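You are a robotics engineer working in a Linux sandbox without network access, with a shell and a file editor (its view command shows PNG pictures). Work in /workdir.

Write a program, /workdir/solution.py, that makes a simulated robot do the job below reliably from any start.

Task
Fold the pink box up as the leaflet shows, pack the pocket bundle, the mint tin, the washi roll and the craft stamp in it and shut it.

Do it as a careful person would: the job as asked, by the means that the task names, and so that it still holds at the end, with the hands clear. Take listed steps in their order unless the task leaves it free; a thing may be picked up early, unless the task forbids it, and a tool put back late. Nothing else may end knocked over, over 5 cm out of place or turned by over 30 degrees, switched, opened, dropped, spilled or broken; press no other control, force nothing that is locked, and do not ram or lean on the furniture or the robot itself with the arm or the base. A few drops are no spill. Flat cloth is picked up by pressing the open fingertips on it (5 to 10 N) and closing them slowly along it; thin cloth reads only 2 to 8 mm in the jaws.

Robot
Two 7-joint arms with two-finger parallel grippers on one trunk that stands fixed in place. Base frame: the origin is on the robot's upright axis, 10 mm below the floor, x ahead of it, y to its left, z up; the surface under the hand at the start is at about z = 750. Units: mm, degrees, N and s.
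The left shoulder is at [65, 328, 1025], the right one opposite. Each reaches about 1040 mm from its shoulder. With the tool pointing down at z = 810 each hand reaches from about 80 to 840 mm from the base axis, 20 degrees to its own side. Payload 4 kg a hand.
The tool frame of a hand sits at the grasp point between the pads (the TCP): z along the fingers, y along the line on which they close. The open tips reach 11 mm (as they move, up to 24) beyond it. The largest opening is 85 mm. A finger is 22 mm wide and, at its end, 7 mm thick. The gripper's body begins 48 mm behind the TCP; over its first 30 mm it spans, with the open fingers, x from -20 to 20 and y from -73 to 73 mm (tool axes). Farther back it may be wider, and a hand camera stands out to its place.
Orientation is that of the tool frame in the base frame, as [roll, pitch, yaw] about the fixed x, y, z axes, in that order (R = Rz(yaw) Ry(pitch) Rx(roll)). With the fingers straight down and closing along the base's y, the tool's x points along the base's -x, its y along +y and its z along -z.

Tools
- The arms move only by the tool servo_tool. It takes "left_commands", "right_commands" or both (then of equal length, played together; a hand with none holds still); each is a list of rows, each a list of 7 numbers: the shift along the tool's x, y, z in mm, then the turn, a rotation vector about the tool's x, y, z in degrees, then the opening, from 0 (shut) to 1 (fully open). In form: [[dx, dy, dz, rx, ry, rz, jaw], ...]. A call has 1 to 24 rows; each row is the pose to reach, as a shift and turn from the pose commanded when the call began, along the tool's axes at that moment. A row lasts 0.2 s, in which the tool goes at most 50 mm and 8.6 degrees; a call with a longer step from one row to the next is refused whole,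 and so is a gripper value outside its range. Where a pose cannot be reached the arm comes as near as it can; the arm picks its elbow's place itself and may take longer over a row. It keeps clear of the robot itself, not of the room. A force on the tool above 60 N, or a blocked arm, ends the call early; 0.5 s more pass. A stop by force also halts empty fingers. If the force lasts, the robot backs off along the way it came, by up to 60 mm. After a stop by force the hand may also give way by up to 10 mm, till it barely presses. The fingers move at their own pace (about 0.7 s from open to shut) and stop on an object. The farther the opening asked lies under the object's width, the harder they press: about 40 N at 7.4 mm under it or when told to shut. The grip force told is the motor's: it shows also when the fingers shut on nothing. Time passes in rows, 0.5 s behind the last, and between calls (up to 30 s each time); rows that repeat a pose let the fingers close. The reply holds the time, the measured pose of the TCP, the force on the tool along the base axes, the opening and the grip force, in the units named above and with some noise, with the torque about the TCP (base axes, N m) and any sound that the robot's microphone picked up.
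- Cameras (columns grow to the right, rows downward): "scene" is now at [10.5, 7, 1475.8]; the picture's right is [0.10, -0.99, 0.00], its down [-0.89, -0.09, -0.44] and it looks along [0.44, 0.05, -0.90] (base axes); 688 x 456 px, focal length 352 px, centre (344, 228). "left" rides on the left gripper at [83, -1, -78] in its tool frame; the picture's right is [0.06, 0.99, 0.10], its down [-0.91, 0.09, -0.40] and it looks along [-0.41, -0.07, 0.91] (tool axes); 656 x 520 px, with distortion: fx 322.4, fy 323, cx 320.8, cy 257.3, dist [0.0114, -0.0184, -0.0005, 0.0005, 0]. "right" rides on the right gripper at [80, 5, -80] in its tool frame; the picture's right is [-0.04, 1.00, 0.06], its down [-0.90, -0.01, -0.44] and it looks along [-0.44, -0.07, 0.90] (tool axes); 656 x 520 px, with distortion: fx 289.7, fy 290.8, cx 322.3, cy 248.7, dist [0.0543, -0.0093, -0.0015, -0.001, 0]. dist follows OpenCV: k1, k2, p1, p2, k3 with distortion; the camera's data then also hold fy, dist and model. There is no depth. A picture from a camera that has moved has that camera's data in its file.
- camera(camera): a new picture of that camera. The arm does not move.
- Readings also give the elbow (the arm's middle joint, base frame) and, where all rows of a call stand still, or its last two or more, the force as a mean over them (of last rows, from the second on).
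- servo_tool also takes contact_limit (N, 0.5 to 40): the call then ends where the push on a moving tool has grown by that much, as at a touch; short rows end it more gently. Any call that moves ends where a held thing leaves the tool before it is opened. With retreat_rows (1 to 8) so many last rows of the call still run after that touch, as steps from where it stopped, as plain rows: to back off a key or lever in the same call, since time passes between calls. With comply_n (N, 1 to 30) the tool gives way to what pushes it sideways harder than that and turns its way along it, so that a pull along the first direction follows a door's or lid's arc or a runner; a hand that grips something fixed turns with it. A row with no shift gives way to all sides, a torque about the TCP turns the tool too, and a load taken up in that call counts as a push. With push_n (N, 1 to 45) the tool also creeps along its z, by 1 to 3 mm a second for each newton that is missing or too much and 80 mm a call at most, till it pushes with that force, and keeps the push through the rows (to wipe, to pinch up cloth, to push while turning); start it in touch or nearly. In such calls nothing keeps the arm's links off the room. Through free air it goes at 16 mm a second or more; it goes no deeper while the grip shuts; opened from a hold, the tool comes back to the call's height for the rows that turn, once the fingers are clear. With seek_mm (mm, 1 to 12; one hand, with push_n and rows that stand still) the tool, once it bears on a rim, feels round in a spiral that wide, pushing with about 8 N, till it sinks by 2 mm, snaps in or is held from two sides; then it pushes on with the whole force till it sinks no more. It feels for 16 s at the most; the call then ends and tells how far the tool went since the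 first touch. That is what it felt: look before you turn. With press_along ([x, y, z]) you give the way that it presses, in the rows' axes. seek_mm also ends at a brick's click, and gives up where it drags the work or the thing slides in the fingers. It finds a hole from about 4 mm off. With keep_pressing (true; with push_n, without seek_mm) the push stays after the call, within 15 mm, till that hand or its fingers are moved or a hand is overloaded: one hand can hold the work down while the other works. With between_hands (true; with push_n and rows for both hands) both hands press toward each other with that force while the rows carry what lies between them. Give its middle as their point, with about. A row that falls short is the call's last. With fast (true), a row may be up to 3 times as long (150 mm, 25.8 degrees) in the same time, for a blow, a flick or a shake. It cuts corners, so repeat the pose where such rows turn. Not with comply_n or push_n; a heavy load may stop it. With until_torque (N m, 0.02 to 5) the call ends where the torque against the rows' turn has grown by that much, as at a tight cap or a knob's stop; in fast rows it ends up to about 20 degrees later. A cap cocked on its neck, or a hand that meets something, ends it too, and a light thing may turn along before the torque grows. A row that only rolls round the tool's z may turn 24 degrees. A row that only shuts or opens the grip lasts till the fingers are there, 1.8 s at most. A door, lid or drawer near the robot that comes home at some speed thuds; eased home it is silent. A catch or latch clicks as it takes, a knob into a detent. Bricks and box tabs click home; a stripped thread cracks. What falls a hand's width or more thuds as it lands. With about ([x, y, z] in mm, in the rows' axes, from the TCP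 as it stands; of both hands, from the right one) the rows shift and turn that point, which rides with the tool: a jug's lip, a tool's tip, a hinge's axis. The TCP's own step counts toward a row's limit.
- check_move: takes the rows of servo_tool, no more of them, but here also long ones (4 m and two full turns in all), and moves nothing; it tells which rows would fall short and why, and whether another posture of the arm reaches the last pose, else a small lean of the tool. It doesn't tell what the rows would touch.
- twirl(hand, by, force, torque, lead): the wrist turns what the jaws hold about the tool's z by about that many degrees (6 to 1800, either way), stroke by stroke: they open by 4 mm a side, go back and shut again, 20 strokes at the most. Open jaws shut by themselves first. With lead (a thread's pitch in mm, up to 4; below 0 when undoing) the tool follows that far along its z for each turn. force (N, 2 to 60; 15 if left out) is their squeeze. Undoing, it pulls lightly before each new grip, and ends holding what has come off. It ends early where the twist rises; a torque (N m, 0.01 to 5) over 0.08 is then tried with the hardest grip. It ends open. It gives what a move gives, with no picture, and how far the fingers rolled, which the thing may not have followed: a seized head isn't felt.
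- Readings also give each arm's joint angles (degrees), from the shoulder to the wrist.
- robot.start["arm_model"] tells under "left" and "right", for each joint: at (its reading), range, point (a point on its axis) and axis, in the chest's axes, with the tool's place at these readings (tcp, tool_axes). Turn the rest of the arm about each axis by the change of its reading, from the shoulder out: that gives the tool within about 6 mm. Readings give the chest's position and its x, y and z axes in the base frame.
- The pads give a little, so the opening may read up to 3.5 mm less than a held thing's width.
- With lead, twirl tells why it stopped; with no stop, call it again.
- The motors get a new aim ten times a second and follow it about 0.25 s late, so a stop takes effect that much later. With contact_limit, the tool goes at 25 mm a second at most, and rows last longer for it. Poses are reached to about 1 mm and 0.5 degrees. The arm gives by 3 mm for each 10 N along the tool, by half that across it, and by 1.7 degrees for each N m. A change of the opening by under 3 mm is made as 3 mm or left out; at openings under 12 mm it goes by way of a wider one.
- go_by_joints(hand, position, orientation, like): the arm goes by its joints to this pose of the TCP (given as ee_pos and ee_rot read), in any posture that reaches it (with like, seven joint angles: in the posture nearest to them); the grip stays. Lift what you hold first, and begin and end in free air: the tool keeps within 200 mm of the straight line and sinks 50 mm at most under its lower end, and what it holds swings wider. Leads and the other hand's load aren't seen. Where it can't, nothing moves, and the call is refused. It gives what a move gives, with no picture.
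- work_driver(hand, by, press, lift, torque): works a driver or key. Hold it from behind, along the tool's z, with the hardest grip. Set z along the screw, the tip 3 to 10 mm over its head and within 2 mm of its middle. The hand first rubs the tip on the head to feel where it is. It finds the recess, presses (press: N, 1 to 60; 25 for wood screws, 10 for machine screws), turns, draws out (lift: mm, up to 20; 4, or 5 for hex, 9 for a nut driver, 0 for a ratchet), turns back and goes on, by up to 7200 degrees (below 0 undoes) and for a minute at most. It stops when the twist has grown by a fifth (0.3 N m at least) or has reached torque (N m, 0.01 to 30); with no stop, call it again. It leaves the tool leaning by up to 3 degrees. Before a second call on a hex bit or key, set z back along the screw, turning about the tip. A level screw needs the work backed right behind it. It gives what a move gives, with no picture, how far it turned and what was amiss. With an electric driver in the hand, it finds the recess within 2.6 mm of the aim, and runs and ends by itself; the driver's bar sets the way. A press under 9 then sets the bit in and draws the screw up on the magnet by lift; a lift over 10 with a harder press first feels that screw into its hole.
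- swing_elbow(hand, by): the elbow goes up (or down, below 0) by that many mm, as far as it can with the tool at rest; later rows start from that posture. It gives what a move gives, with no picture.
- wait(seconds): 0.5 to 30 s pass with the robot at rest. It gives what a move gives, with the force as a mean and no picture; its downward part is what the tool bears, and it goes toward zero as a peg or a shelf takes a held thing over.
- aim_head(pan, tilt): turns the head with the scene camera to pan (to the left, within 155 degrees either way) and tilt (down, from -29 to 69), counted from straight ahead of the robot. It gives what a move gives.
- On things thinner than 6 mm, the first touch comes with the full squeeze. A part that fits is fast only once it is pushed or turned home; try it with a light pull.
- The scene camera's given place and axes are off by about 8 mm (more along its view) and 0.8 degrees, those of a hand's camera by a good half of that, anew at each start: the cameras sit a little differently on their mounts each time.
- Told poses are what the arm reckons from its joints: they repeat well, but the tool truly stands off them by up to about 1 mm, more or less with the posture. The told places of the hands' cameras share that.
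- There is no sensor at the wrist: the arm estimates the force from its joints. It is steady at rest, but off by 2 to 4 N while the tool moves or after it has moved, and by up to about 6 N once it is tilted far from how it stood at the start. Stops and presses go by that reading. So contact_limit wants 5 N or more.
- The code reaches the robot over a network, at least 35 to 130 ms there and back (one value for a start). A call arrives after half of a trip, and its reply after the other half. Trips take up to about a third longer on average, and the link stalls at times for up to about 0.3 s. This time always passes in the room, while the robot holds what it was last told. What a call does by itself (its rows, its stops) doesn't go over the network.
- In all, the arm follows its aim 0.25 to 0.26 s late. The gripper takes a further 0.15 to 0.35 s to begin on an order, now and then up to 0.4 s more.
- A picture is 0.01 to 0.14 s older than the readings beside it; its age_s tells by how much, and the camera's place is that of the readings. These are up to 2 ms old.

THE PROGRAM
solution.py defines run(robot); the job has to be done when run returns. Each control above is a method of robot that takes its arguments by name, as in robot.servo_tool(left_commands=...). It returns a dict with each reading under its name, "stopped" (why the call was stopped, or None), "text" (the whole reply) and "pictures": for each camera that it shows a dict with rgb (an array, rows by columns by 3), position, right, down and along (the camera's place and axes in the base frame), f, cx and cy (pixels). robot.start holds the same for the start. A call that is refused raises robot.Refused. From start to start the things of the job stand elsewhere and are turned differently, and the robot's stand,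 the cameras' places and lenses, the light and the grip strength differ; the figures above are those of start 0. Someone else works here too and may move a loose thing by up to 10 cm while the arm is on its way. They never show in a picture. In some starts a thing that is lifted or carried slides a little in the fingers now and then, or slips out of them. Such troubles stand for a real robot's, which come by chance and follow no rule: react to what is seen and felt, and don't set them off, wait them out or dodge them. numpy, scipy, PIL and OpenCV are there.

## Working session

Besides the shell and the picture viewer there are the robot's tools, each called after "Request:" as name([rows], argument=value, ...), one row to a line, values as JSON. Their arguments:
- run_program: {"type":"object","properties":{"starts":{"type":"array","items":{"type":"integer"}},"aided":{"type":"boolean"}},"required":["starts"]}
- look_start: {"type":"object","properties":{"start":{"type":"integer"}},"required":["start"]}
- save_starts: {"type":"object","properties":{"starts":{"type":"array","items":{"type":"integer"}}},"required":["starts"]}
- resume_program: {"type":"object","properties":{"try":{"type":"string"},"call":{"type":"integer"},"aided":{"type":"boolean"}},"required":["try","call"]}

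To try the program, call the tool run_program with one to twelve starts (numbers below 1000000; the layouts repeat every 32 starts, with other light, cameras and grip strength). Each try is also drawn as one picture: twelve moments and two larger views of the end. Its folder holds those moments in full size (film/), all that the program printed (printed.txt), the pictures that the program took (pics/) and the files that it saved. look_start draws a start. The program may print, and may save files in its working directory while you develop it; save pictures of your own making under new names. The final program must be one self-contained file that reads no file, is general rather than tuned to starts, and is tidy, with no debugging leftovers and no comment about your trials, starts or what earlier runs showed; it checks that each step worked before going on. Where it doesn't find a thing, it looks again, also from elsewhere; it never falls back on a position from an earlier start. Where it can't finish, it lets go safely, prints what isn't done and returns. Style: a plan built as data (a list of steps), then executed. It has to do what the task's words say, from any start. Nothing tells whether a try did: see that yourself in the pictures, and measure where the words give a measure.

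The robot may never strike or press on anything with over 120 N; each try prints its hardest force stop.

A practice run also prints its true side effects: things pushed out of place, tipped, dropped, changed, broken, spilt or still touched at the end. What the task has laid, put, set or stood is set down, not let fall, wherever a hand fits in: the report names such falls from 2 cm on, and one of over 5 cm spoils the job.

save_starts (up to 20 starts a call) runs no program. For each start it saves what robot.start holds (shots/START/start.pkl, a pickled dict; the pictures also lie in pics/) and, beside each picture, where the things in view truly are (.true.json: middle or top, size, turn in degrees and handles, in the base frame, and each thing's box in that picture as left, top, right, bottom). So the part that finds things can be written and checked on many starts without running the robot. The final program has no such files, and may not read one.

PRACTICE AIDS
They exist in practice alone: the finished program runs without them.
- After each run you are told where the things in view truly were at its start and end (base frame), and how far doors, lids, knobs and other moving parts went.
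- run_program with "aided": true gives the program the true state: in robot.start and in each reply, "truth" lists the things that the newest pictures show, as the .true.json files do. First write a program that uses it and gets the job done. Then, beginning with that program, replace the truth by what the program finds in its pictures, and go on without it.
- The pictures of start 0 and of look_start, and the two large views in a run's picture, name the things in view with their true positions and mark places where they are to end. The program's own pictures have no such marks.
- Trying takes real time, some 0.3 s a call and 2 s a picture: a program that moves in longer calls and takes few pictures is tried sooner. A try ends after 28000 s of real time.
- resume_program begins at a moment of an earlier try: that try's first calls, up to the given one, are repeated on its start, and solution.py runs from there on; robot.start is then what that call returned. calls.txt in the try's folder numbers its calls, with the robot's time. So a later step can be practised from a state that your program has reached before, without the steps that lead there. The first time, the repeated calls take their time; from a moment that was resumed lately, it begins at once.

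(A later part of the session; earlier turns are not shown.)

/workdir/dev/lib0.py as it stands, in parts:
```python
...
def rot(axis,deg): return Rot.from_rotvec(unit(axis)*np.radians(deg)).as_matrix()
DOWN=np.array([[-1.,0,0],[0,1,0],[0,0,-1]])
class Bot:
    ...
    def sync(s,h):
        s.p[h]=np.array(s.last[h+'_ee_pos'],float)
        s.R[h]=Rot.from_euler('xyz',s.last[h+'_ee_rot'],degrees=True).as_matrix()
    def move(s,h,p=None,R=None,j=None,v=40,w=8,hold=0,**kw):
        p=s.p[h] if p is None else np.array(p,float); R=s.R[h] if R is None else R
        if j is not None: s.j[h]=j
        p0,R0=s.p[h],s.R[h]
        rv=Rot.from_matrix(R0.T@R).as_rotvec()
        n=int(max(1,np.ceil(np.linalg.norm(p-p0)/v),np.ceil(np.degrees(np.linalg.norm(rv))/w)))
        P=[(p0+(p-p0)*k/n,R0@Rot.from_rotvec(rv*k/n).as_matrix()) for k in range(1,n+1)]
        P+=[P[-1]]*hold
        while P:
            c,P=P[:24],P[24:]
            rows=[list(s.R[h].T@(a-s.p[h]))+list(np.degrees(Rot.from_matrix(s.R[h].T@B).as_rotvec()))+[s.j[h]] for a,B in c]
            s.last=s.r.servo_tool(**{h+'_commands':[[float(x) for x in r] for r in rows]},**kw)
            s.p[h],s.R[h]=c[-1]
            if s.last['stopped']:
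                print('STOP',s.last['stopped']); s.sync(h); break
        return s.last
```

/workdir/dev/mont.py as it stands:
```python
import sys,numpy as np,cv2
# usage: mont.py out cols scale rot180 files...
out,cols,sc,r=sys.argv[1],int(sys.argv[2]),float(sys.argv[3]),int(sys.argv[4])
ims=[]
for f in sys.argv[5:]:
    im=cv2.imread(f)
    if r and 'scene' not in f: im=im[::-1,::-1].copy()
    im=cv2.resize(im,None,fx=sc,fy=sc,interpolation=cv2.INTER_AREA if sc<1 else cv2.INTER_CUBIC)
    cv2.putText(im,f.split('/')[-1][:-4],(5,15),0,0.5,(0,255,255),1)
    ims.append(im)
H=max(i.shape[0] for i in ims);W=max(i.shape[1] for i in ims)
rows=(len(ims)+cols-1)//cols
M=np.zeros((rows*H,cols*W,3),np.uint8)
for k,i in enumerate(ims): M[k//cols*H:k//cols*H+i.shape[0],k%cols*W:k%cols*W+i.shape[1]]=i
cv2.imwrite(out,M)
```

View /workdir/v/a.png

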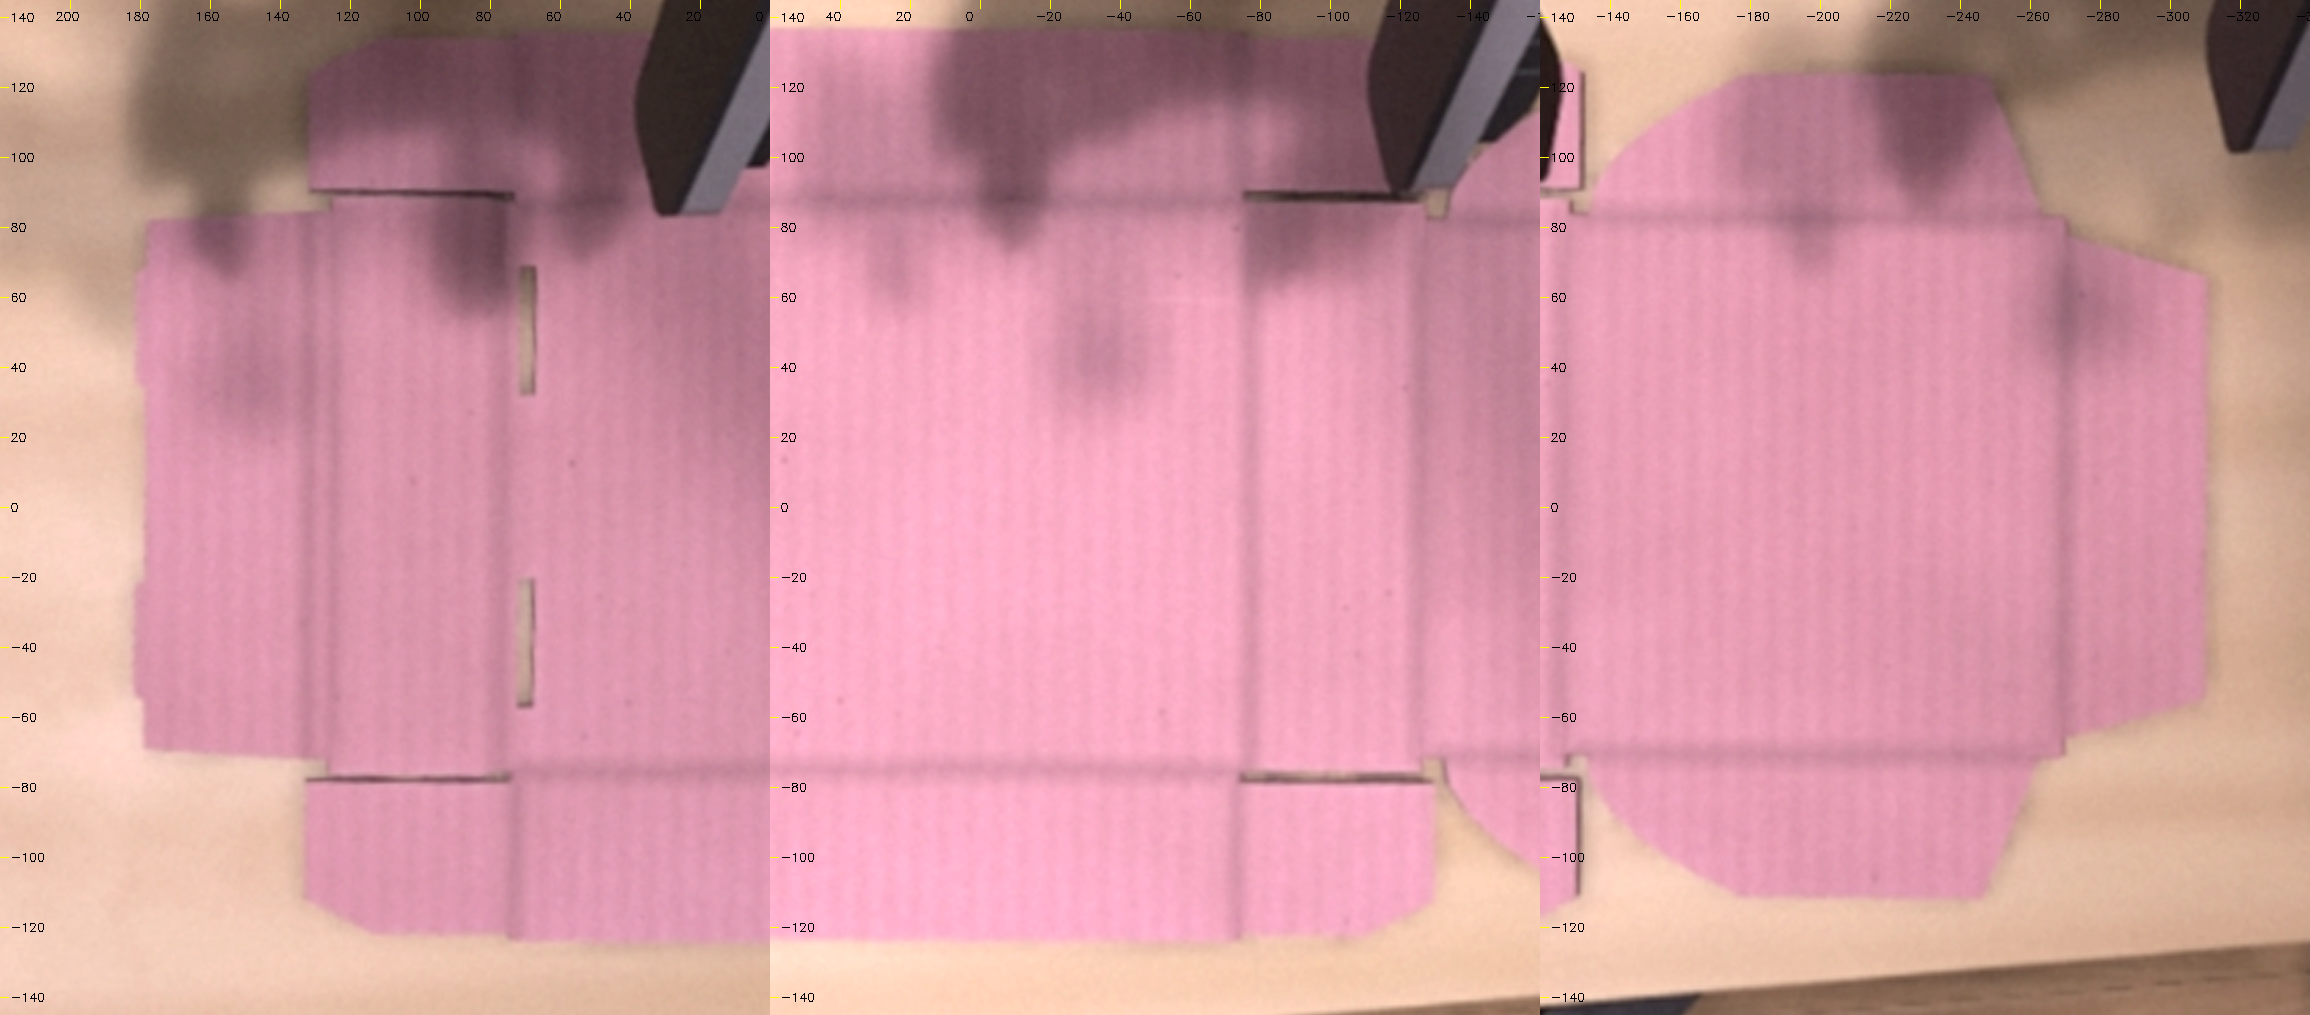

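View /workdir/runs/003_start21/film.png

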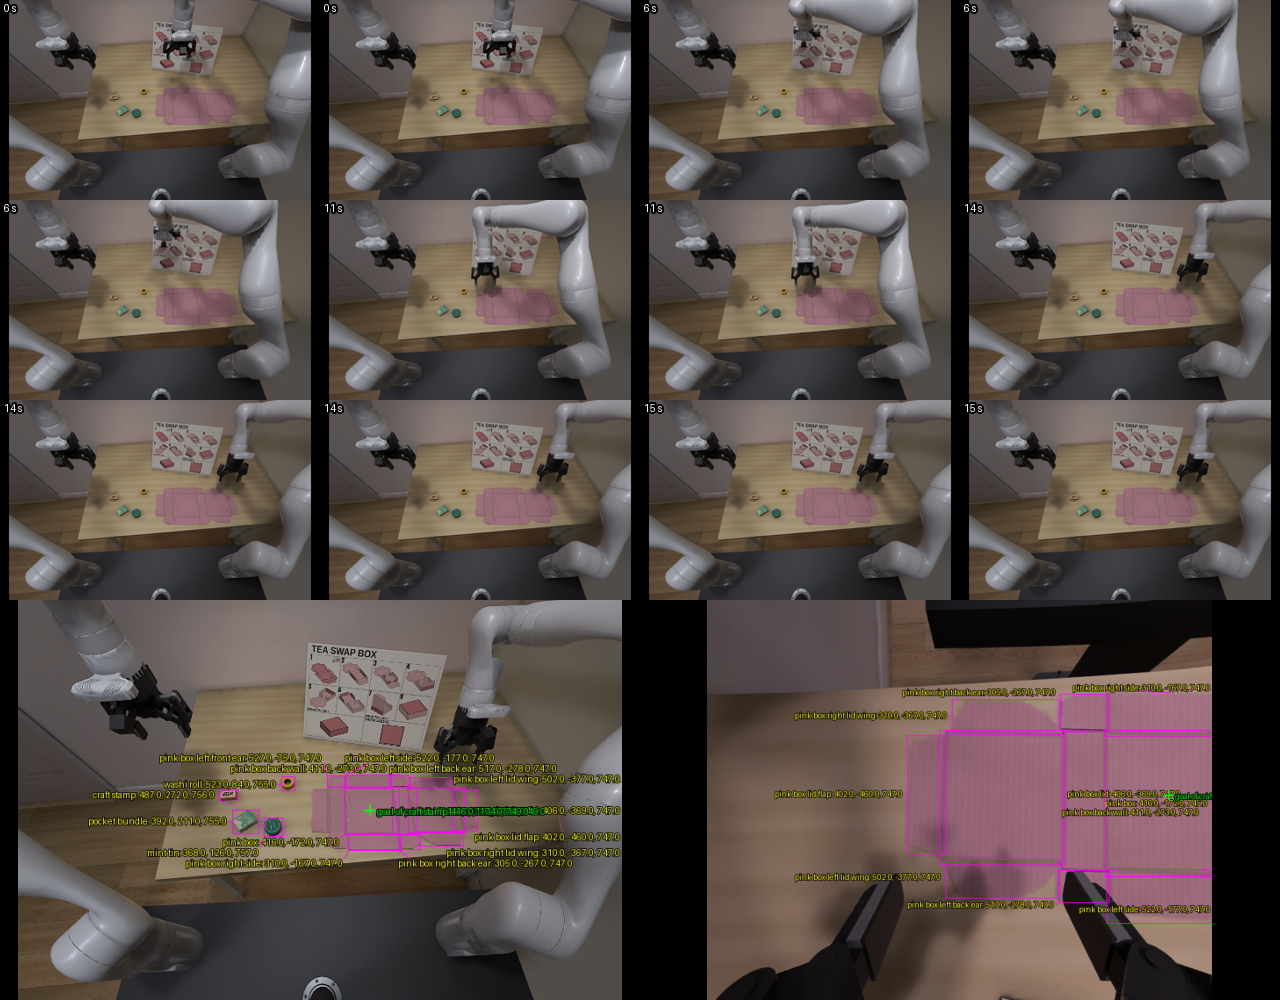

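```bash
cd /workdir; cat >> dev/lib0.py <<'EOF'
def things(r):
    t=r.get('truth',[]); t=t['things'] if isinstance(t,dict) else t
    return {x['name'].replace('pink box ',''):x for x in t}
def show(b,tag,h=None):
    r=b.last; T=things(r)
    s=f"{tag} t={r['clock']}"
    for k in ([h] if h else ['left','right']): s+=f" {k[0]}:{r[k+'_ee_pos']} F{r[k+'_force']}"
    if 'pink box' in T: s+=f" box{T['pink box']['centre']} {T['pink box']['yaw']} tilt{T['pink box']['tilt']}"
    s+=' '+' '.join(f"{''.join(w[0] for w in k.split())}={v['now']:.0f}" for k,v in T.items() if 'now' in v and abs(v['now'])>0.4)
    for l in r['text'].split('\n'):
        if 'sound' in l or 'hear' in l: s+=' '+l
    print(s)
EOF
cat dev/lib0.py > solution.py; cat >> solution.py <<'EOF'
def run(robot):
    b=Bot(robot)
    T=things(robot.start)
    c=np.array([416,-171.5,T['pink box']['foot_top_z'][0]]); print(T['pink box'])
    Z=rot([0,0,1],-2.86)
    W=lambda x,y,z:c+Z@np.array([x,y,z])
    def tip(h,p,R,**k): return b.move(h,W(*p)-24*R[:,2],R,**k)
    RL=Z@rot([1,0,0],-35)@DOWN
    RR=Z@DOWN
    tip('right',(-142,-20,60),RR,j=0)
    tip('left',(10,20,60),RL,j=0)
    tip('left',(10,20,15),RL); show(b,'l')
    tip('left',(10,20,-5),RL,v=1,contact_limit=6); show(b,'l touch'); print(b.last['text'])
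    tip('right',(-142,-20,10),RR); show(b,'r')
    for z in (3,2,1,0,-1,-2):
        tip('right',(-142,-20,z),RR,hold=2); show(b,f'r z{z}','right')
    robot.camera(camera='scene'); robot.camera(camera='right')
    tip('right',(-142,-20,1),RR)
    for x in (-141,-140,-139):
        tip('right',(x,-20,1),RR,hold=2); show(b,f'r x{x}')
    for a in (3,6,10,15,20,30,40):
        t=np.radians(a)
        tip('right',(-81.5-11-46.5*np.cos(t),-20,1+46.5*np.sin(t)),RR,v=2,hold=2); show(b,f'a{a}')
    robot.camera(camera='scene'); robot.camera(camera='right'); robot.camera(camera='left')
    for a in (60,90,110,130):
        t=np.radians(a)
        tip('right',(-81.5-12.5+30/np.tan(t),-20,31),RR,v=4,hold=2); show(b,f'a{a}')
        tip('right',(-135,-20,31),RR,v=6,hold=2); show(b,f' rel')
        b.last=robot.wait(seconds=3); show(b,' wait')
    robot.camera(camera='scene'); robot.camera(camera='right'); robot.camera(camera='left')
    b.last=robot.wait(seconds=30); show(b,' wait')
EOF
```

```text
(no output)
```

Request:
run_program(starts=[21], aided=true)

```text
start 21: the program ran to its end; ended at 100 s after 43 calls; force stops 0; side effects: none; picture: runs/004_start21/film.png
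truly, at the start (base frame, mm): pink box middle [416.0, -172.0, 747.0], turned 177.0 degrees; pocket bundle middle [392.0, 211.0, 755.0], turned 126.0 degrees; pink box inside top [416.0, -174.0, 749.0], turned 177.0 degrees; mint tin middle [368.0, 126.0, 757.0], turned 10.0 degrees; washi roll middle [523.0, 84.0, 755.0], turned 19.0 degrees; craft stamp middle [487.0, 272.0, 756.0], turned 93.0 degrees; pink box left front ear middle [527.0, -75.0, 747.0], turned to -0.0 degrees (shut 90.0, open 0.0); pink box left side middle [522.0, -177.0, 747.0], turned to -0.0 degrees (shut 90.0, open 0.0); pink box front wall middle [421.0, -71.0, 747.0], turned to -0.0 degrees (shut 90.0, open 0.0); pink box wall top middle [423.0, -43.0, 747.0], turned to -0.0 degrees (shut 90.0, open 0.0); pink box inner wall middle [424.0, -15.0, 747.0], turned to 0.0 degrees (shut 90.0, open 0.0); leaflet middle [774.0, -195.0, 879.0], turned -104.0 degrees; pink box left back ear middle [517.0, -278.0, 747.0], turned to 0.0 degrees (shut 90.0, open 0.0); pink box back wall middle [411.0, -273.0, 747.0], turned to -0.0 degrees (shut 90.0, open 0.0); pink box right front ear middle [315.0, -64.0, 747.0], turned to -0.0 degrees (shut 90.0, open 0.0); pink box right side middle [310.0, -167.0, 747.0], turned to -0.0 degrees (shut 90.0, open 0.0)
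truly, at the end (base frame, mm): pink box middle [419.0, -172.0, 747.0], turned 177.0 degrees; pocket bundle middle [392.0, 211.0, 755.0], turned 126.0 degrees; pink box inside top [419.0, -174.0, 749.0], turned 177.0 degrees; mint tin middle [368.0, 126.0, 757.0], turned 10.0 degrees; washi roll middle [523.0, 84.0, 755.0], turned 19.0 degrees; craft stamp middle [487.0, 272.0, 756.0], turned 93.0 degrees; pink box right side middle [313.0, -166.0, 747.0], turned to -0.0 degrees (shut 90.0, open 0.0); pink box front wall middle [424.0, -71.0, 747.0], turned to 0.0 degrees (shut 90.0, open 0.0); pink box right back ear middle [308.0, -267.0, 747.0], turned to 0.0 degrees (shut 90.0, open 0.0); pink box wall top middle [426.0, -43.0, 747.0], turned to -0.0 degrees (shut 90.0, open 0.0); pink box left side middle [525.0, -178.0, 747.0], turned to -0.0 degrees (shut 90.0, open 0.0); pink box inner wall middle [427.0, -16.0, 747.0], turned to -0.0 degrees (shut 90.0, open 0.0); pink box right front ear middle [319.0, -64.0, 747.0], turned to 0.0 degrees (shut 90.0, open 0.0); pink box back wall middle [413.0, -273.0, 747.0], turned to -0.0 degrees (shut 90.0, open 0.0); pink box left back ear middle [519.0, -279.0, 747.0], turned to 0.0 degrees (shut 90.0, open 0.0); pink box right lid wing middle [312.0, -367.0, 747.0], turned to 0.0 degrees (shut 90.0, open 0.0)
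truly, parts that move: pink box left front ear turns from 90 (shut) to 0 (open) degrees: -0 at the start, -0 to -0 on the way, 0 at the end; pink box left side turns from 90 (shut) to 0 (open) degrees: -0 at the start, -0 to -0 on the way, -0 at the end; pink box front wall turns from 90 (shut) to 0 (open) degrees: -0 at the start, -0 to -0 on the way, 0 at the end; pink box wall top turns from 90 (shut) to 0 (open) degrees: -0 at the start, -0 to -0 on the way, -0 at the end; pink box inner wall turns from 90 (shut) to 0 (open) degrees: 0 at the start, 0 to 0 on the way, -0 at the end; pink box left back ear turns from 90 (shut) to 0 (open) degrees: 0 at the start, 0 to 0 on the way, 0 at the end; pink box back wall turns from 90 (shut) to 0 (open) degrees: -0 at the start, -0 to -0 on the way, -0 at the end; pink box right front ear turns from 90 (shut) to 0 (open) degrees: -0 at the start, -0 to -0 on the way, 0 at the end
, -172.0, 747.0] 177.0 tilt0 
a10 t=27.5 l:[429.3, -137.1, 794.3] F[-2.3, 0.7, 1.2] r:[276.9, -184.5, 778.6] F[0.1, -1.3, -0.5] box[419.0, -172.0, 747.0] 177.0 tilt0 
a15 t=29.0 l:[429.3, -137.1, 794.3] F[-2.2, 0.9, 1.4] r:[278.3, -184.7, 782.9] F[-0.6, 0.0, 0.4] box[419.0, -172.0, 747.0] 177.0 tilt0 
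a20 t=30.6 l:[429.3, -137.1, 794.3] F[-2.6, 0.7, 1.2] r:[279.3, -184.9, 786.3] F[0.4, 0.0, 0.7] box[419.0, -172.0, 747.0] 177.0 tilt0 
a30 t=32.5 l:[429.3, -137.1, 794.3] F[-2.3, 0.6, 1.2] r:[283.0, -184.9, 793.4] F[0.9, -1.2, -2.0] box[419.0, -172.0, 747.0] 177.0 tilt0 
a40 t=34.5 l:[429.3, -137.1, 794.3] F[-2.4, 0.6, 1.1] r:[287.1, -185.0, 800.9] F[-0.4, -0.3, -1.5] box[419.0, -172.0, 747.0] 177.0 tilt0 
a60 t=38.2 l:[429.3, -137.1, 794.3] F[-2.4, 0.9, 1.1] r:[338.7, -187.5, 801.2] F[0.2, -0.8, 0.0] box[419.0, -172.0, 747.0] 177.0 tilt0 
 rel t=41.1 l:[429.3, -137.1, 794.3] F[-2.4, 0.7, 1.2] r:[280.3, -184.7, 801.2] F[1.2, 0.6, -1.2] box[419.0, -172.0, 747.0] 177.0 tilt0 
 wait t=44.7 l:[429.3, -137.1, 794.3] F[-2.5, 0.6, 1.0] r:[280.4, -184.7, 801.1] F[1.2, 0.6, -1.2] box[419.0, -172.0, 747.0] 177.0 tilt0 
a90 t=47.9 l:[429.3, -137.1, 794.3] F[-2.6, 0.9, 1.3] r:[321.0, -186.8, 800.8] F[0.8, -0.3, -0.4] box[419.0, -172.0, 747.0] 177.0 tilt0 
 rel t=50.2 l:[429.3, -137.1, 794.3] F[-2.5, 0.9, 1.2] r:[280.6, -184.6, 801.0] F[0.5, -0.2, -0.7] box[419.0, -172.0, 747.0] 177.0 tilt0 
 wait t=53.8 l:[429.3, -137.1, 794.3] F[-2.4, 0.7, 1.0] r:[280.6, -184.6, 801.0] F[0.4, -0.1, -0.6] box[419.0, -172.0, 747.0] 177.0 tilt0 
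a110 t=56.3 l:[429.3, -137.1, 794.3] F[-2.6, 0.3, 1.2] r:[310.2, -186.1, 800.9] F[-0.2, -0.6, -1.3] box[419.0, -172.0, 747.0] 177.0 tilt0 
 rel t=58.5 l:[429.3, -137.1, 794.3] F[-2.3, 0.7, 1.3] r:[280.6, -184.8, 800.9] F[0.6, 0.3, 0.1] box[419.0, -172.0, 747.0] 177.0 tilt0 
 wait t=62.0 l:[429.3, -137.1, 794.3] F[-2.4, 0.7, 1.1] r:[280.5, -184.8, 800.8] F[0.6, 0.2, 0.2] box[419.0, -172.0, 747.0] 177.0 tilt0 
a130 t=63.8 l:[429.3, -137.1, 794.3] F[-2.5, 0.7, 1.3] r:[296.2, -185.2, 800.9] F[0.9, 0.5, 0.5] box[419.0, -172.0, 747.0] 177.0 tilt0 
 rel t=65.3 l:[429.3, -137.1, 794.3] F[-2.6, 0.8, 1.0] r:[280.4, -184.6, 801.0] F[0.0, 0.8, -0.6] box[419.0, -172.0, 747.0] 177.0 tilt0 
 wait t=68.8 l:[429.3, -137.1, 794.3] F[-2.4, 0.7, 1.0] r:[280.4, -184.6, 800.9] F[-0.1, 0.8, -0.6] box[419.0, -172.0, 747.0] 177.0 tilt0 
 wait t=99.6 l:[429.3, -137.1, 794.3] F[-2.4, 0.8, 1.3] r:[280.4, -184.6, 800.9] F[0.0, 0.6, -0.5] box[419.0, -172.0, 747.0] 177.0 tilt0
```

```bash
cd /workdir; head -42 runs/004_start21/printed.txt | cut -c1-220; python3 dev/mont.py v/a.png 2 1.3 1 $(ls runs/004_start21/pics/*.png | sed -n 4,7p)
```

```text
{'name': 'pink box', 'centre': [416.0, -172.0, 747.0], 'size': [163.0, 153.0, 3.0], 'yaw': 177.0, 'tilt': 0, 'foot_top_z': [746.0, 749.0]}
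l t=6.7 l:[429.3, -137.0, 814.6] F[-1.3, 1.8, 0.2] r:[273.1, -184.2, 830.4] F[1.3, -0.5, -0.4] box[416.0, -172.0, 747.0] 177.0 tilt0 
l touch t=11.3 l:[429.3, -137.2, 794.4] F[-1.9, 0.7, 1.1] r:[273.1, -184.2, 830.4] F[1.2, -0.5, -0.5] box[416.0, -172.0, 747.0] 177.0 tilt0 
clock: 11.3
left_ee_pos: [429.3, -137.2, 794.4]
left_ee_rot: [-145.0, 0.0, 177.4]
left_force: [-1.9, 0.7, 1.1]
left_ft_torque: [0.01, -0.57, 0.11]
left_finger_gap: 0.0
left_finger_force: 17.3
left_joint angles: [175.4, -86.2, 92.4, 102.3, 90.4, 51.9, 83.7]
left_elbow: [478.9, 352.0, 1059.0]
right_ee_pos: [273.1, -184.2, 830.4]
right_ee_rot: [-179.8, 0.1, 177.2]
right_force: [1.2, -0.5, -0.5]
right_ft_torque: [0.03, 0.21, -0.08]
right_finger_gap: 0.0
right_finger_force: 18.6
right_joint angles: [9.6, 20.9, -30.7, 136.9, 24.1, 27.0, 116.8]
right_elbow: [205.9, -311.9, 1418.8]
left joints allow a turn about the tool's z of: [90.0, -260.0]
chest position: [-0.1, 0.2, 1024.8]
chest axes: [[1.0, 0.0, 0.0], [0.0, 1.0, 0.0], [0.0, 0.0, 1.0]]
head pan, tilt: [-2.5, 58.8]
r t=12.2 l:[429.3, -137.1, 794.3] F[-2.6, 0.7, 1.4] r:[272.8, -184.3, 779.0] F[1.6, -0.6, -0.3] box[416.0, -172.0, 747.0] 177.0 tilt0 
r z3 t=13.4 r:[273.8, -184.3, 772.7] F[0.6, -2.3, -0.3] box[416.0, -172.0, 747.0] 177.0 tilt0 
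r z2 t=14.5 r:[273.5, -184.2, 771.7] F[0.6, -2.4, 0.4] box[416.0, -172.0, 747.0] 177.0 tilt0 
r z1 t=15.7 r:[273.6, -184.3, 770.7] F[1.1, -2.7, 1.0] box[416.0, -172.0, 747.0] 177.0 tilt0 
r z0 t=16.8 r:[273.9, -184.4, 769.9] F[1.3, -2.3, 1.3] box[416.0, -172.0, 747.0] 177.0 tilt0 
r z-1 t=18.0 r:[273.9, -184.4, 769.9] F[1.2, -2.6, 4.5] box[416.0, -172.0, 747.0] 177.0 tilt0 
r z-2 t=19.1 r:[273.9, -184.4, 769.9] F[1.1, -2.8, 7.7] box[416.0, -172.0, 747.0] 177.0 tilt0 
r x-141 t=21.1 l:[429.3, -137.1, 794.3] F[-2.5, 0.9, 1.0] r:[274.7, -184.4, 770.8] F[0.4, -1.7, -0.1] box[417.0, -172.0, 747.0] 177.0 tilt0 
r x-140 t=22.3 l:[429.3, -137.1, 794.3] F[-2.4, 0.9, 1.2] r:[275.7, -184.3, 770.7] F[0.3, -1.3, -0.5] box[418.0, -172.0, 747.0] 177.0 tilt0 
r x-139 t=23.4 l:[429.3, -137.1, 794.3] F[-2.3, 0.8, 1.2] r:[276.7, -184.3, 770.5] F[-0.2, -0.9, -1.0] box[419.0, -172.0, 747.0] 177.0 tilt0 
a3 t=24.8 l:[429.3, -137.1, 794.3] F[-2.5, 0.6, 1.3] r:[276.6, -184.3, 772.8] F[-0.4, -0.9, -0.4] box[419.0, -172.0, 747.0] 177.0 tilt0 
a6 t=26.1 l:[429.3, -137.1, 794.3] F[-2.4, 0.8, 1.2] r:[276.7, -184.2, 775.6] F[0.2, -1.2, -0.2] box[419.0, -172.0, 747.0] 177.0 tilt0 
a10 t=27.5 l:[429.3, -137.1, 794.3] F[-2.3, 0.7, 1.2] r:[276.9, -184.5, 778.6] F[0.1, -1.3, -0.5] box[419.0, -172.0, 747.0] 177.0 tilt0 
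a15 t=29.0 l:[429.3, -137.1, 794.3] F[-2.2, 0.9, 1.4] r:[278.3, -184.7, 782.9] F[-0.6, 0.0, 0.4] box[419.0, -172.0, 747.0] 177.0 tilt0 
a20 t=30.6 l:[429.3, -137.1, 794.3] F[-2.6, 0.7, 1.2] r:[279.3, -184.9, 786.3] F[0.4, 0.0, 0.7] box[419.0, -172.0, 747.0] 177.0 tilt0 
a30 t=32.5 l:[429.3, -137.1, 794.3] F[-2.3, 0.6, 1.2] r:[283.0, -184.9, 793.4] F[0.9, -1.2, -2.0] box[419.0, -172.0, 747.0] 177.0 tilt0 
a40 t=34.5 l:[429.3, -137.1, 794.3] F[-2.4, 0.6, 1.1] r:[287.1, -185.0, 800.9] F[-0.4, -0.3, -1.5] box[419.0, -172.0, 747.0] 177.0 tilt0 
a60 t=38.2 l:[429.3, -137.1, 794.3] F[-2.4, 0.9, 1.1] r:[338.7, -187.5, 801.2] F[0.2, -0.8, 0.0] box[419.0, -172.0, 747.0] 177.0 tilt0 
```

View /workdir/v/a.png

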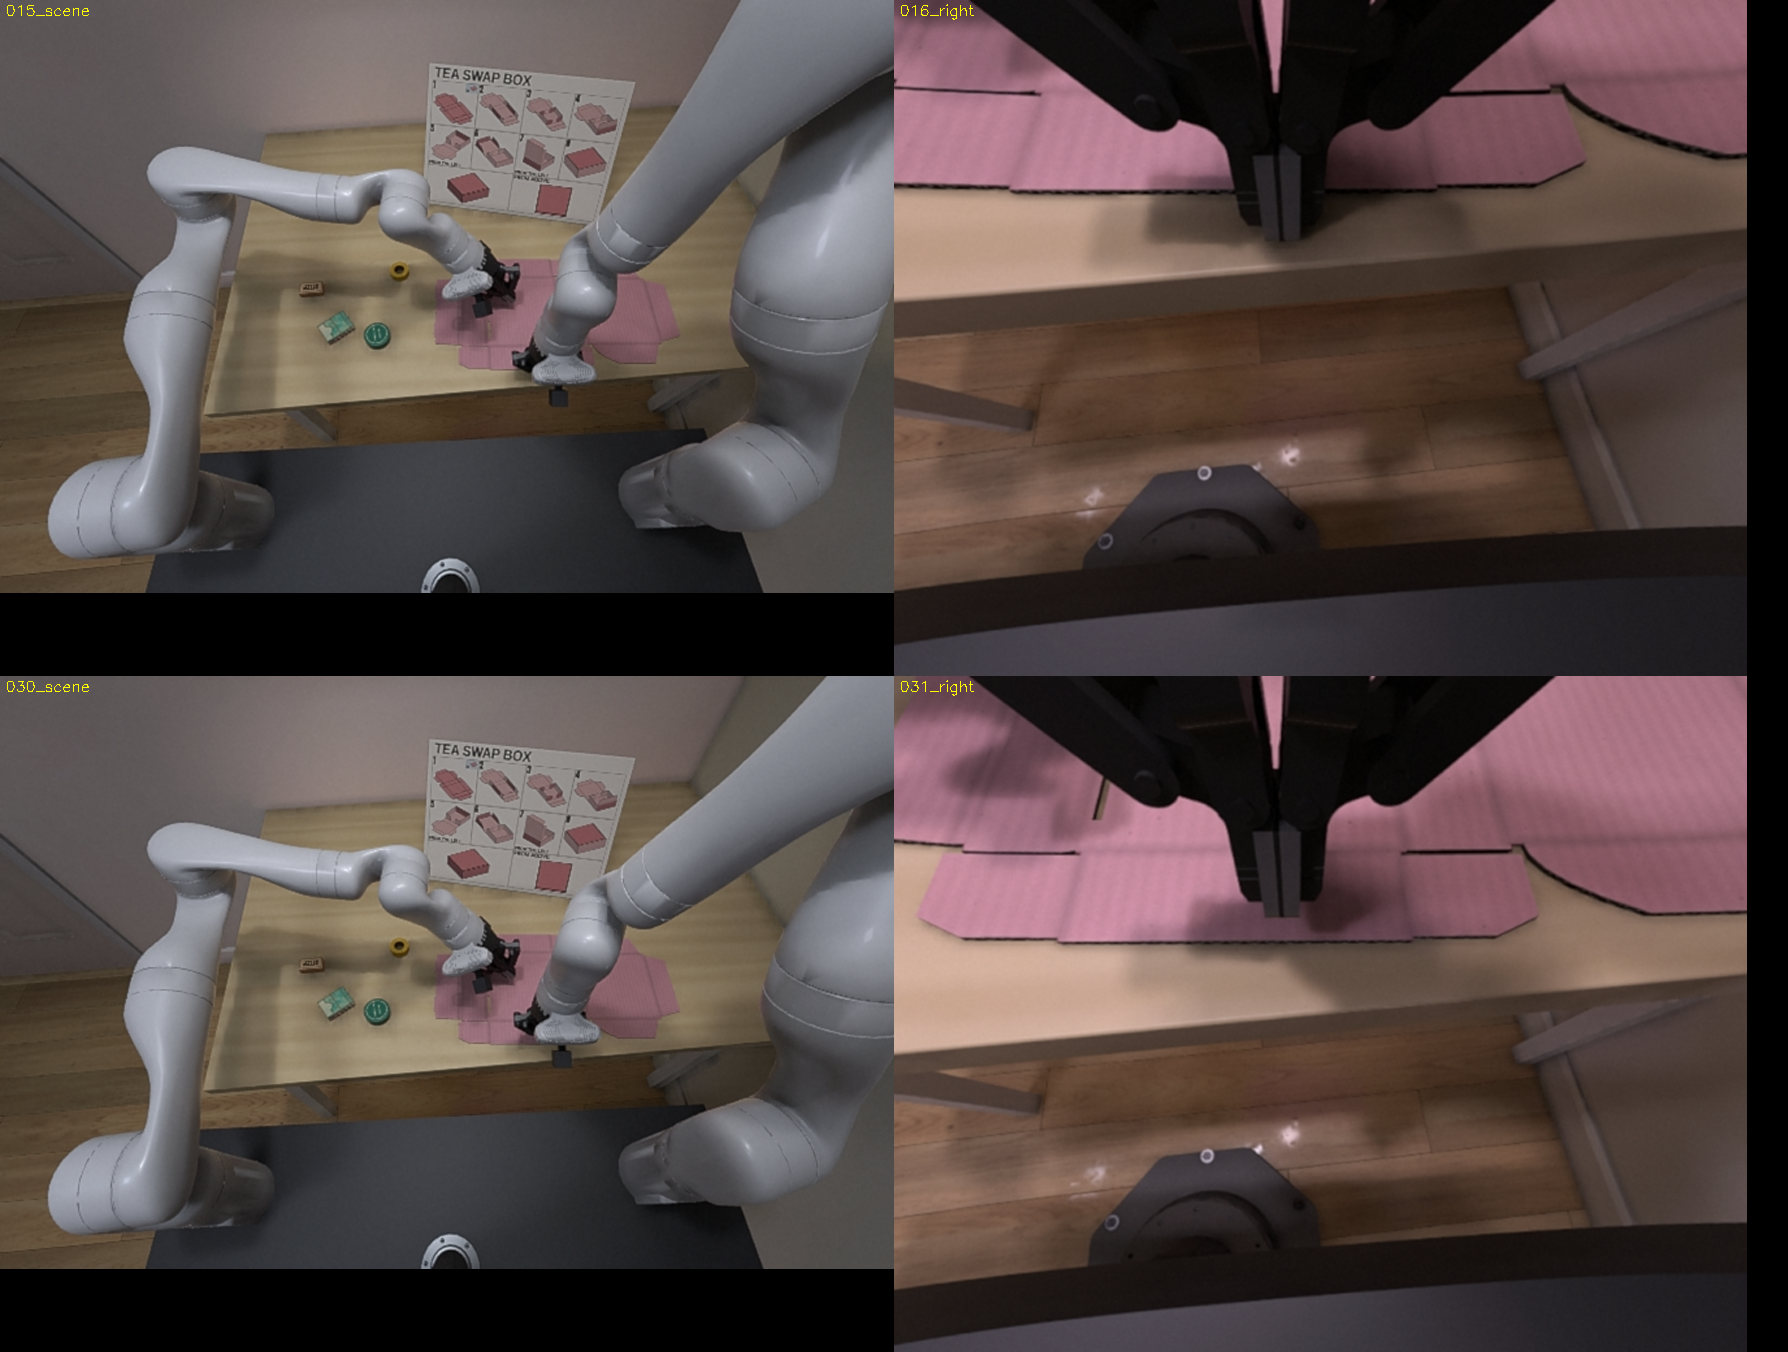

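```bash
cd /workdir; python3 -c "
import pickle,numpy as np
for s in range(32):
    d=pickle.load(open(f'shots/{s}/start.pkl','rb'))
    print(s,d['left_joint angles'],d['right_joint angles'],d['chest position'],d['arm_model']['left']['point'][0],d['arm_model']['right']['point'][0])
"
```

```text
0 [117.5, -42.6, 71.2, 94.9, 40.3, 98.9, 135.2] [19.5, 22.6, -19.4, 76.3, 7.4, 82.2, 141.5] [0.0, -0.2, 1024.7] [60.0, 330.0, -128.4] [60.0, -330.0, -128.4]
1 [-21.4, 27.3, -50.3, 88.8, 21.5, 74.0, 148.2] [-18.7, 29.1, -48.4, 90.3, 22.6, 70.9, 146.4] [-0.0, -0.0, 1024.6] [60.0, 330.0, -128.4] [60.0, -330.0, -128.4]
2 [-9.1, 33.2, -47.7, 80.9, 24.6, 76.6, 140.4] [-3.6, 20.4, -42.4, 85.5, 13.9, 79.4, 140.5] [-0.0, -0.1, 1024.8] [60.0, 330.0, -128.4] [60.0, -330.0, -128.4]
3 [-15.1, 27.0, -43.3, 87.9, 19.1, 72.7, 149.1] [-35.0, 37.6, -76.6, 90.8, 36.9, 81.2, 135.1] [0.1, -0.1, 1024.7] [60.0, 330.0, -128.4] [60.0, -330.0, -128.4]
4 [2.9, 36.7, -39.0, 75.5, 22.9, 75.6, 138.0] [-35.1, 28.4, -70.9, 80.9, 26.8, 89.0, 146.1] [-0.1, -0.2, 1024.6] [60.0, 330.0, -128.4] [60.0, -330.0, -128.4]
5 [-13.2, 29.1, -45.0, 85.4, 20.9, 74.2, 146.1] [-5.1, 18.7, -42.2, 84.7, 12.6, 81.4, 142.6] [0.1, -0.1, 1024.7] [60.0, 330.0, -128.4] [60.0, -330.0, -128.4]
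6 [0.0, 29.9, -34.5, 75.7, 16.7, 79.3, 146.0] [-28.3, 34.6, -68.2, 87.2, 32.4, 80.0, 138.0] [-0.1, -0.1, 1024.9] [60.0, 330.0, -128.4] [60.0, -330.0, -128.4]
7 [-24.5, 24.2, -49.1, 90.3, 18.8, 74.1, 152.6] [-22.7, 43.4, -59.0, 77.2, 36.9, 79.4, 144.5] [0.1, -0.2, 1024.8] [60.0, 330.0, -128.4] [60.0, -330.0, -128.4]
8 [129.2, -43.9, 78.1, 92.1, 43.1, 96.6, 130.6] [10.5, 35.1, -28.6, 71.0, 16.4, 77.8, 141.9] [-0.0, -0.1, 1024.8] [60.0, 330.0, -128.4] [60.0, -330.0, -128.4]
9 [-8.0, 33.8, -47.2, 80.5, 24.9, 76.3, 139.9] [-20.6, 31.0, -60.9, 77.6, 26.9, 86.4, 141.9] [0.2, -0.1, 1024.7] [60.0, 330.0, -128.4] [60.0, -330.0, -128.4]
10 [43.0, 18.1, 0.3, 90.0, -0.1, 71.9, 137.3] [-47.7, 29.9, -82.1, 86.9, 29.6, 88.7, 146.2] [0.1, -0.1, 1024.7] [60.0, 330.0, -128.4] [60.0, -330.0, -128.4]
11 [-20.7, 24.8, -50.6, 80.5, 19.1, 83.4, 150.6] [-28.4, 30.3, -65.5, 82.8, 27.5, 84.2, 143.2] [0.2, 0.0, 1024.8] [60.0, 330.0, -128.4] [60.0, -330.0, -128.4]
12 [-9.5, 29.1, -43.8, 79.3, 20.0, 79.4, 145.7] [-14.2, 19.2, -53.2, 83.2, 15.2, 85.2, 141.1] [-0.1, -0.1, 1024.7] [60.0, 330.0, -128.4] [60.0, -330.0, -128.4]
13 [22.9, 27.2, 36.5, 87.8, -16.7, 70.6, -163.7] [-0.3, 21.9, -41.1, 83.4, 14.4, 80.1, 138.7] [0.0, 0.1, 1024.9] [60.0, 330.0, -128.4] [60.0, -330.0, -128.4]
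14 [29.4, 27.8, 54.0, 95.0, -23.8, 69.4, -150.0] [7.7, 22.4, -31.9, 84.3, 11.9, 76.7, 139.7] [-0.0, -0.1, 1024.8] [60.0, 330.0, -128.4] [60.0, -330.0, -128.4]
15 [20.4, 32.9, 46.6, 74.6, -23.5, 82.1, -155.3] [9.6, 20.5, -28.6, 79.8, 9.7, 82.1, 142.0] [-0.0, -0.1, 1024.8] [60.0, 330.0, -128.4] [60.0, -330.0, -128.4]
16 [-15.4, 28.7, 22.5, 82.8, -11.2, 70.7, -140.9] [46.4, 19.3, 1.6, 78.2, -0.6, 82.5, 135.2] [-0.0, 0.0, 1024.7] [60.0, 330.0, -128.4] [60.0, -330.0, -128.4]
17 [-21.6, 25.4, -49.9, 85.7, 19.7, 78.0, 150.4] [-5.6, 33.1, -44.4, 78.8, 23.1, 77.3, 140.9] [0.2, -0.1, 1024.6] [60.0, 330.0, -128.4] [60.0, -330.0, -128.4]
18 [-25.0, 25.1, -41.0, 89.6, 17.0, 71.6, 161.3] [-38.7, 33.5, -61.3, 91.2, 30.4, 73.6, 152.7] [0.2, 0.0, 1024.8] [60.0, 330.0, -128.4] [60.0, -330.0, -128.4]
19 [-0.1, 16.4, -33.2, 85.3, 9.0, 80.9, 146.6] [-10.0, 33.4, -47.4, 83.2, 24.9, 74.3, 140.6] [0.0, 0.1, 1024.8] [60.0, 330.0, -128.4] [60.0, -330.0, -128.4]
20 [-30.4, 34.7, -68.8, 89.7, 32.8, 78.4, 138.2] [-4.0, 30.4, -39.2, 77.8, 19.1, 78.4, 145.0] [-0.0, 0.1, 1025.0] [60.0, 330.0, -128.4] [60.0, -330.0, -128.4]
21 [129.0, -43.1, 77.8, 90.8, 42.5, 97.7, 131.4] [6.5, 33.6, -33.3, 69.5, 17.9, 81.9, 142.2] [-0.1, 0.2, 1024.8] [60.0, 330.0, -128.4] [60.0, -330.0, -128.4]
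22 [0.8, 21.2, -38.8, 83.7, 13.3, 79.8, 139.9] [-15.0, 29.6, -46.8, 86.8, 22.1, 73.2, 145.5] [-0.3, 0.2, 1025.0] [60.0, 330.0, -128.4] [60.0, -330.0, -128.4]
23 [14.0, 22.0, -25.9, 76.3, 9.5, 83.9, 140.8] [36.6, 30.2, 67.7, 84.7, -27.9, 83.5, -148.6] [0.1, 0.0, 1024.7] [60.0, 330.0, -128.4] [60.0, -330.0, -128.4]
24 [-8.2, 31.1, -47.0, 75.6, 22.4, 82.5, 142.6] [-20.2, 27.7, -47.9, 91.4, 21.4, 70.5, 148.4] [-0.0, -0.1, 1024.9] [60.0, 330.0, -128.4] [60.0, -330.0, -128.4]
25 [-15.9, 28.5, -46.4, 87.4, 21.1, 73.1, 146.9] [-8.0, 33.1, -45.7, 81.5, 23.9, 75.2, 140.8] [0.0, 0.0, 1024.8] [60.0, 330.0, -128.4] [60.0, -330.0, -128.4]
26 [-52.1, 37.6, -93.6, 91.0, 37.5, 91.3, 138.6] [24.7, 25.7, -15.2, 78.9, 6.7, 76.2, 139.9] [-0.0, 0.1, 1024.7] [60.0, 330.0, -128.4] [60.0, -330.0, -128.4]
27 [-17.8, 25.3, -48.2, 79.9, 18.7, 82.9, 150.1] [-19.4, 29.3, -48.9, 91.4, 23.1, 69.8, 146.2] [0.1, 0.1, 1024.9] [60.0, 330.0, -128.4] [60.0, -330.0, -128.4]
28 [0.9, 32.5, -36.4, 76.3, 19.2, 77.4, 143.1] [-21.6, 33.5, -61.9, 82.9, 29.6, 81.0, 139.1] [-0.0, -0.1, 1024.8] [60.0, 330.0, -128.4] [60.0, -330.0, -128.4]
29 [0.3, 17.0, -34.5, 82.2, 9.6, 83.7, 145.3] [-35.3, 29.0, -71.7, 81.4, 27.4, 88.7, 145.3] [-0.1, -0.0, 1024.8] [60.0, 330.0, -128.4] [60.0, -330.0, -128.4]
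30 [2.3, 14.2, -26.6, 88.9, 6.4, 78.4, 150.5] [-17.2, 28.6, -47.1, 88.8, 21.6, 72.1, 146.9] [-0.1, -0.0, 1024.9] [60.0, 330.0, -128.4] [60.0, -330.0, -128.4]
31 [10.5, 35.2, -29.6, 69.4, 16.8, 79.5, 141.4] [37.4, 33.7, 67.2, 90.9, -31.7, 76.8, -146.2] [0.1, 0.1, 1024.9] [60.0, 330.0, -128.4] [60.0, -330.0, -128.4]
```

```bash
cd /workdir; python3 - <<'EOF'
s=open('dev/lib0.py').read()
s=s.replace("""            if s.last['stopped']:
                print('STOP',s.last['stopped']); s.sync(h); break
""","""            ex=extra(s.last)
            if ex: print('   NOTE',ex)
            if s.last['stopped']:
                s.sync(h); break
            if np.linalg.norm(np.array(s.last[h+'_ee_pos'])-s.p[h])>12:
                print('   SHORT',h,s.last[h+'_ee_pos'],s.p[h].round(1),s.last[h+'_joint angles']); s.sync(h)
""")
s+='''
def extra(r):
    return ' | '.join(l for l in r['text'].split('\\n') if l and not l.startswith(('clock','left_','right_','chest','head pan','left joints allow','right joints allow')))
PIV={'left side':(81.5,0),'right side':(-81.5,0),'front wall':(0,76.5),'back wall':(0,-76.5)}
def true_frame(r):
    T=things(r)
    A=[];B=[]
    for k,v in PIV.items():
        if k in T: A.append(v);B.append(T[k]['pivot'][:2])
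    A.append((0,0));B.append(T['pink box']['centre'][:2])
    A=np.array(A,float);B=np.array(B,float)
    yaw=T['pink box']['yaw']-180
    Z=rot([0,0,1],yaw)
    c=(B-A@Z[:2,:2].T).mean(0)
    return np.array([*c,(T['pink box']['foot_top_z'][0]+T['pink box']['centre'][2]-1.5)/2]),Z
'''
open('dev/lib0.py','w').write(s)
EOF
cat dev/lib0.py > solution.py; cat >> solution.py <<'EOF'
def run(robot):
    b=Bot(robot)
    c,Z=true_frame(robot.start)
    W=lambda x,y,z:c+Z@np.array([x,y,z])
    def tip(h,p,R,**k): return b.move(h,W(*p)-24*R[:,2],R,**k)
    RL=Z@rot([1,0,0],-35)@DOWN
    RR=Z@DOWN
    tip('right',(-145,-10,60),RR,j=0)
    tip('left',(20,10,60),RL,j=0)
    tip('left',(20,10,15),RL); show(b,'l')
    tip('left',(20,10,-5),RL,v=1,contact_limit=6); show(b,'l touch')
    b.move('left',b.p['left']+[0,0,-2],hold=2); show(b,'l press')
    tip('right',(-145,-10,10),RR); show(b,'r')
    tip('right',(-145,-10,0.7),RR)
    for x in (-142,-141,-140):
        tip('right',(x,-10,.7),RR,hold=2); show(b,f'r x{x}')
    for a in (3,6,10,15,20,30,40):
        t=np.radians(a)
        tip('right',(-81.5-11-47.5*np.cos(t)-1.5*np.sin(t),-10,.7+47.5*np.sin(t)),RR,v=2,hold=2); show(b,f'a{a}')
    robot.camera(camera='right')
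    for a in (60,90,110,130):
        t=np.radians(a)
        tip('right',(-81.5-12.5-(30/np.tan(t) if a>=90 else 49*np.cos(t)),-10,31),RR,v=4,hold=2); show(b,f'a{a}')
        tip('right',(-135,-10,31),RR,v=6,hold=2); show(b,f' rel')
        b.last=robot.wait(seconds=2); show(b,' wait')
    robot.camera(camera='right'); robot.camera(camera='left')
    b.last=robot.wait(seconds=20); show(b,' wait')
EOF
```

```text
(no output)
```

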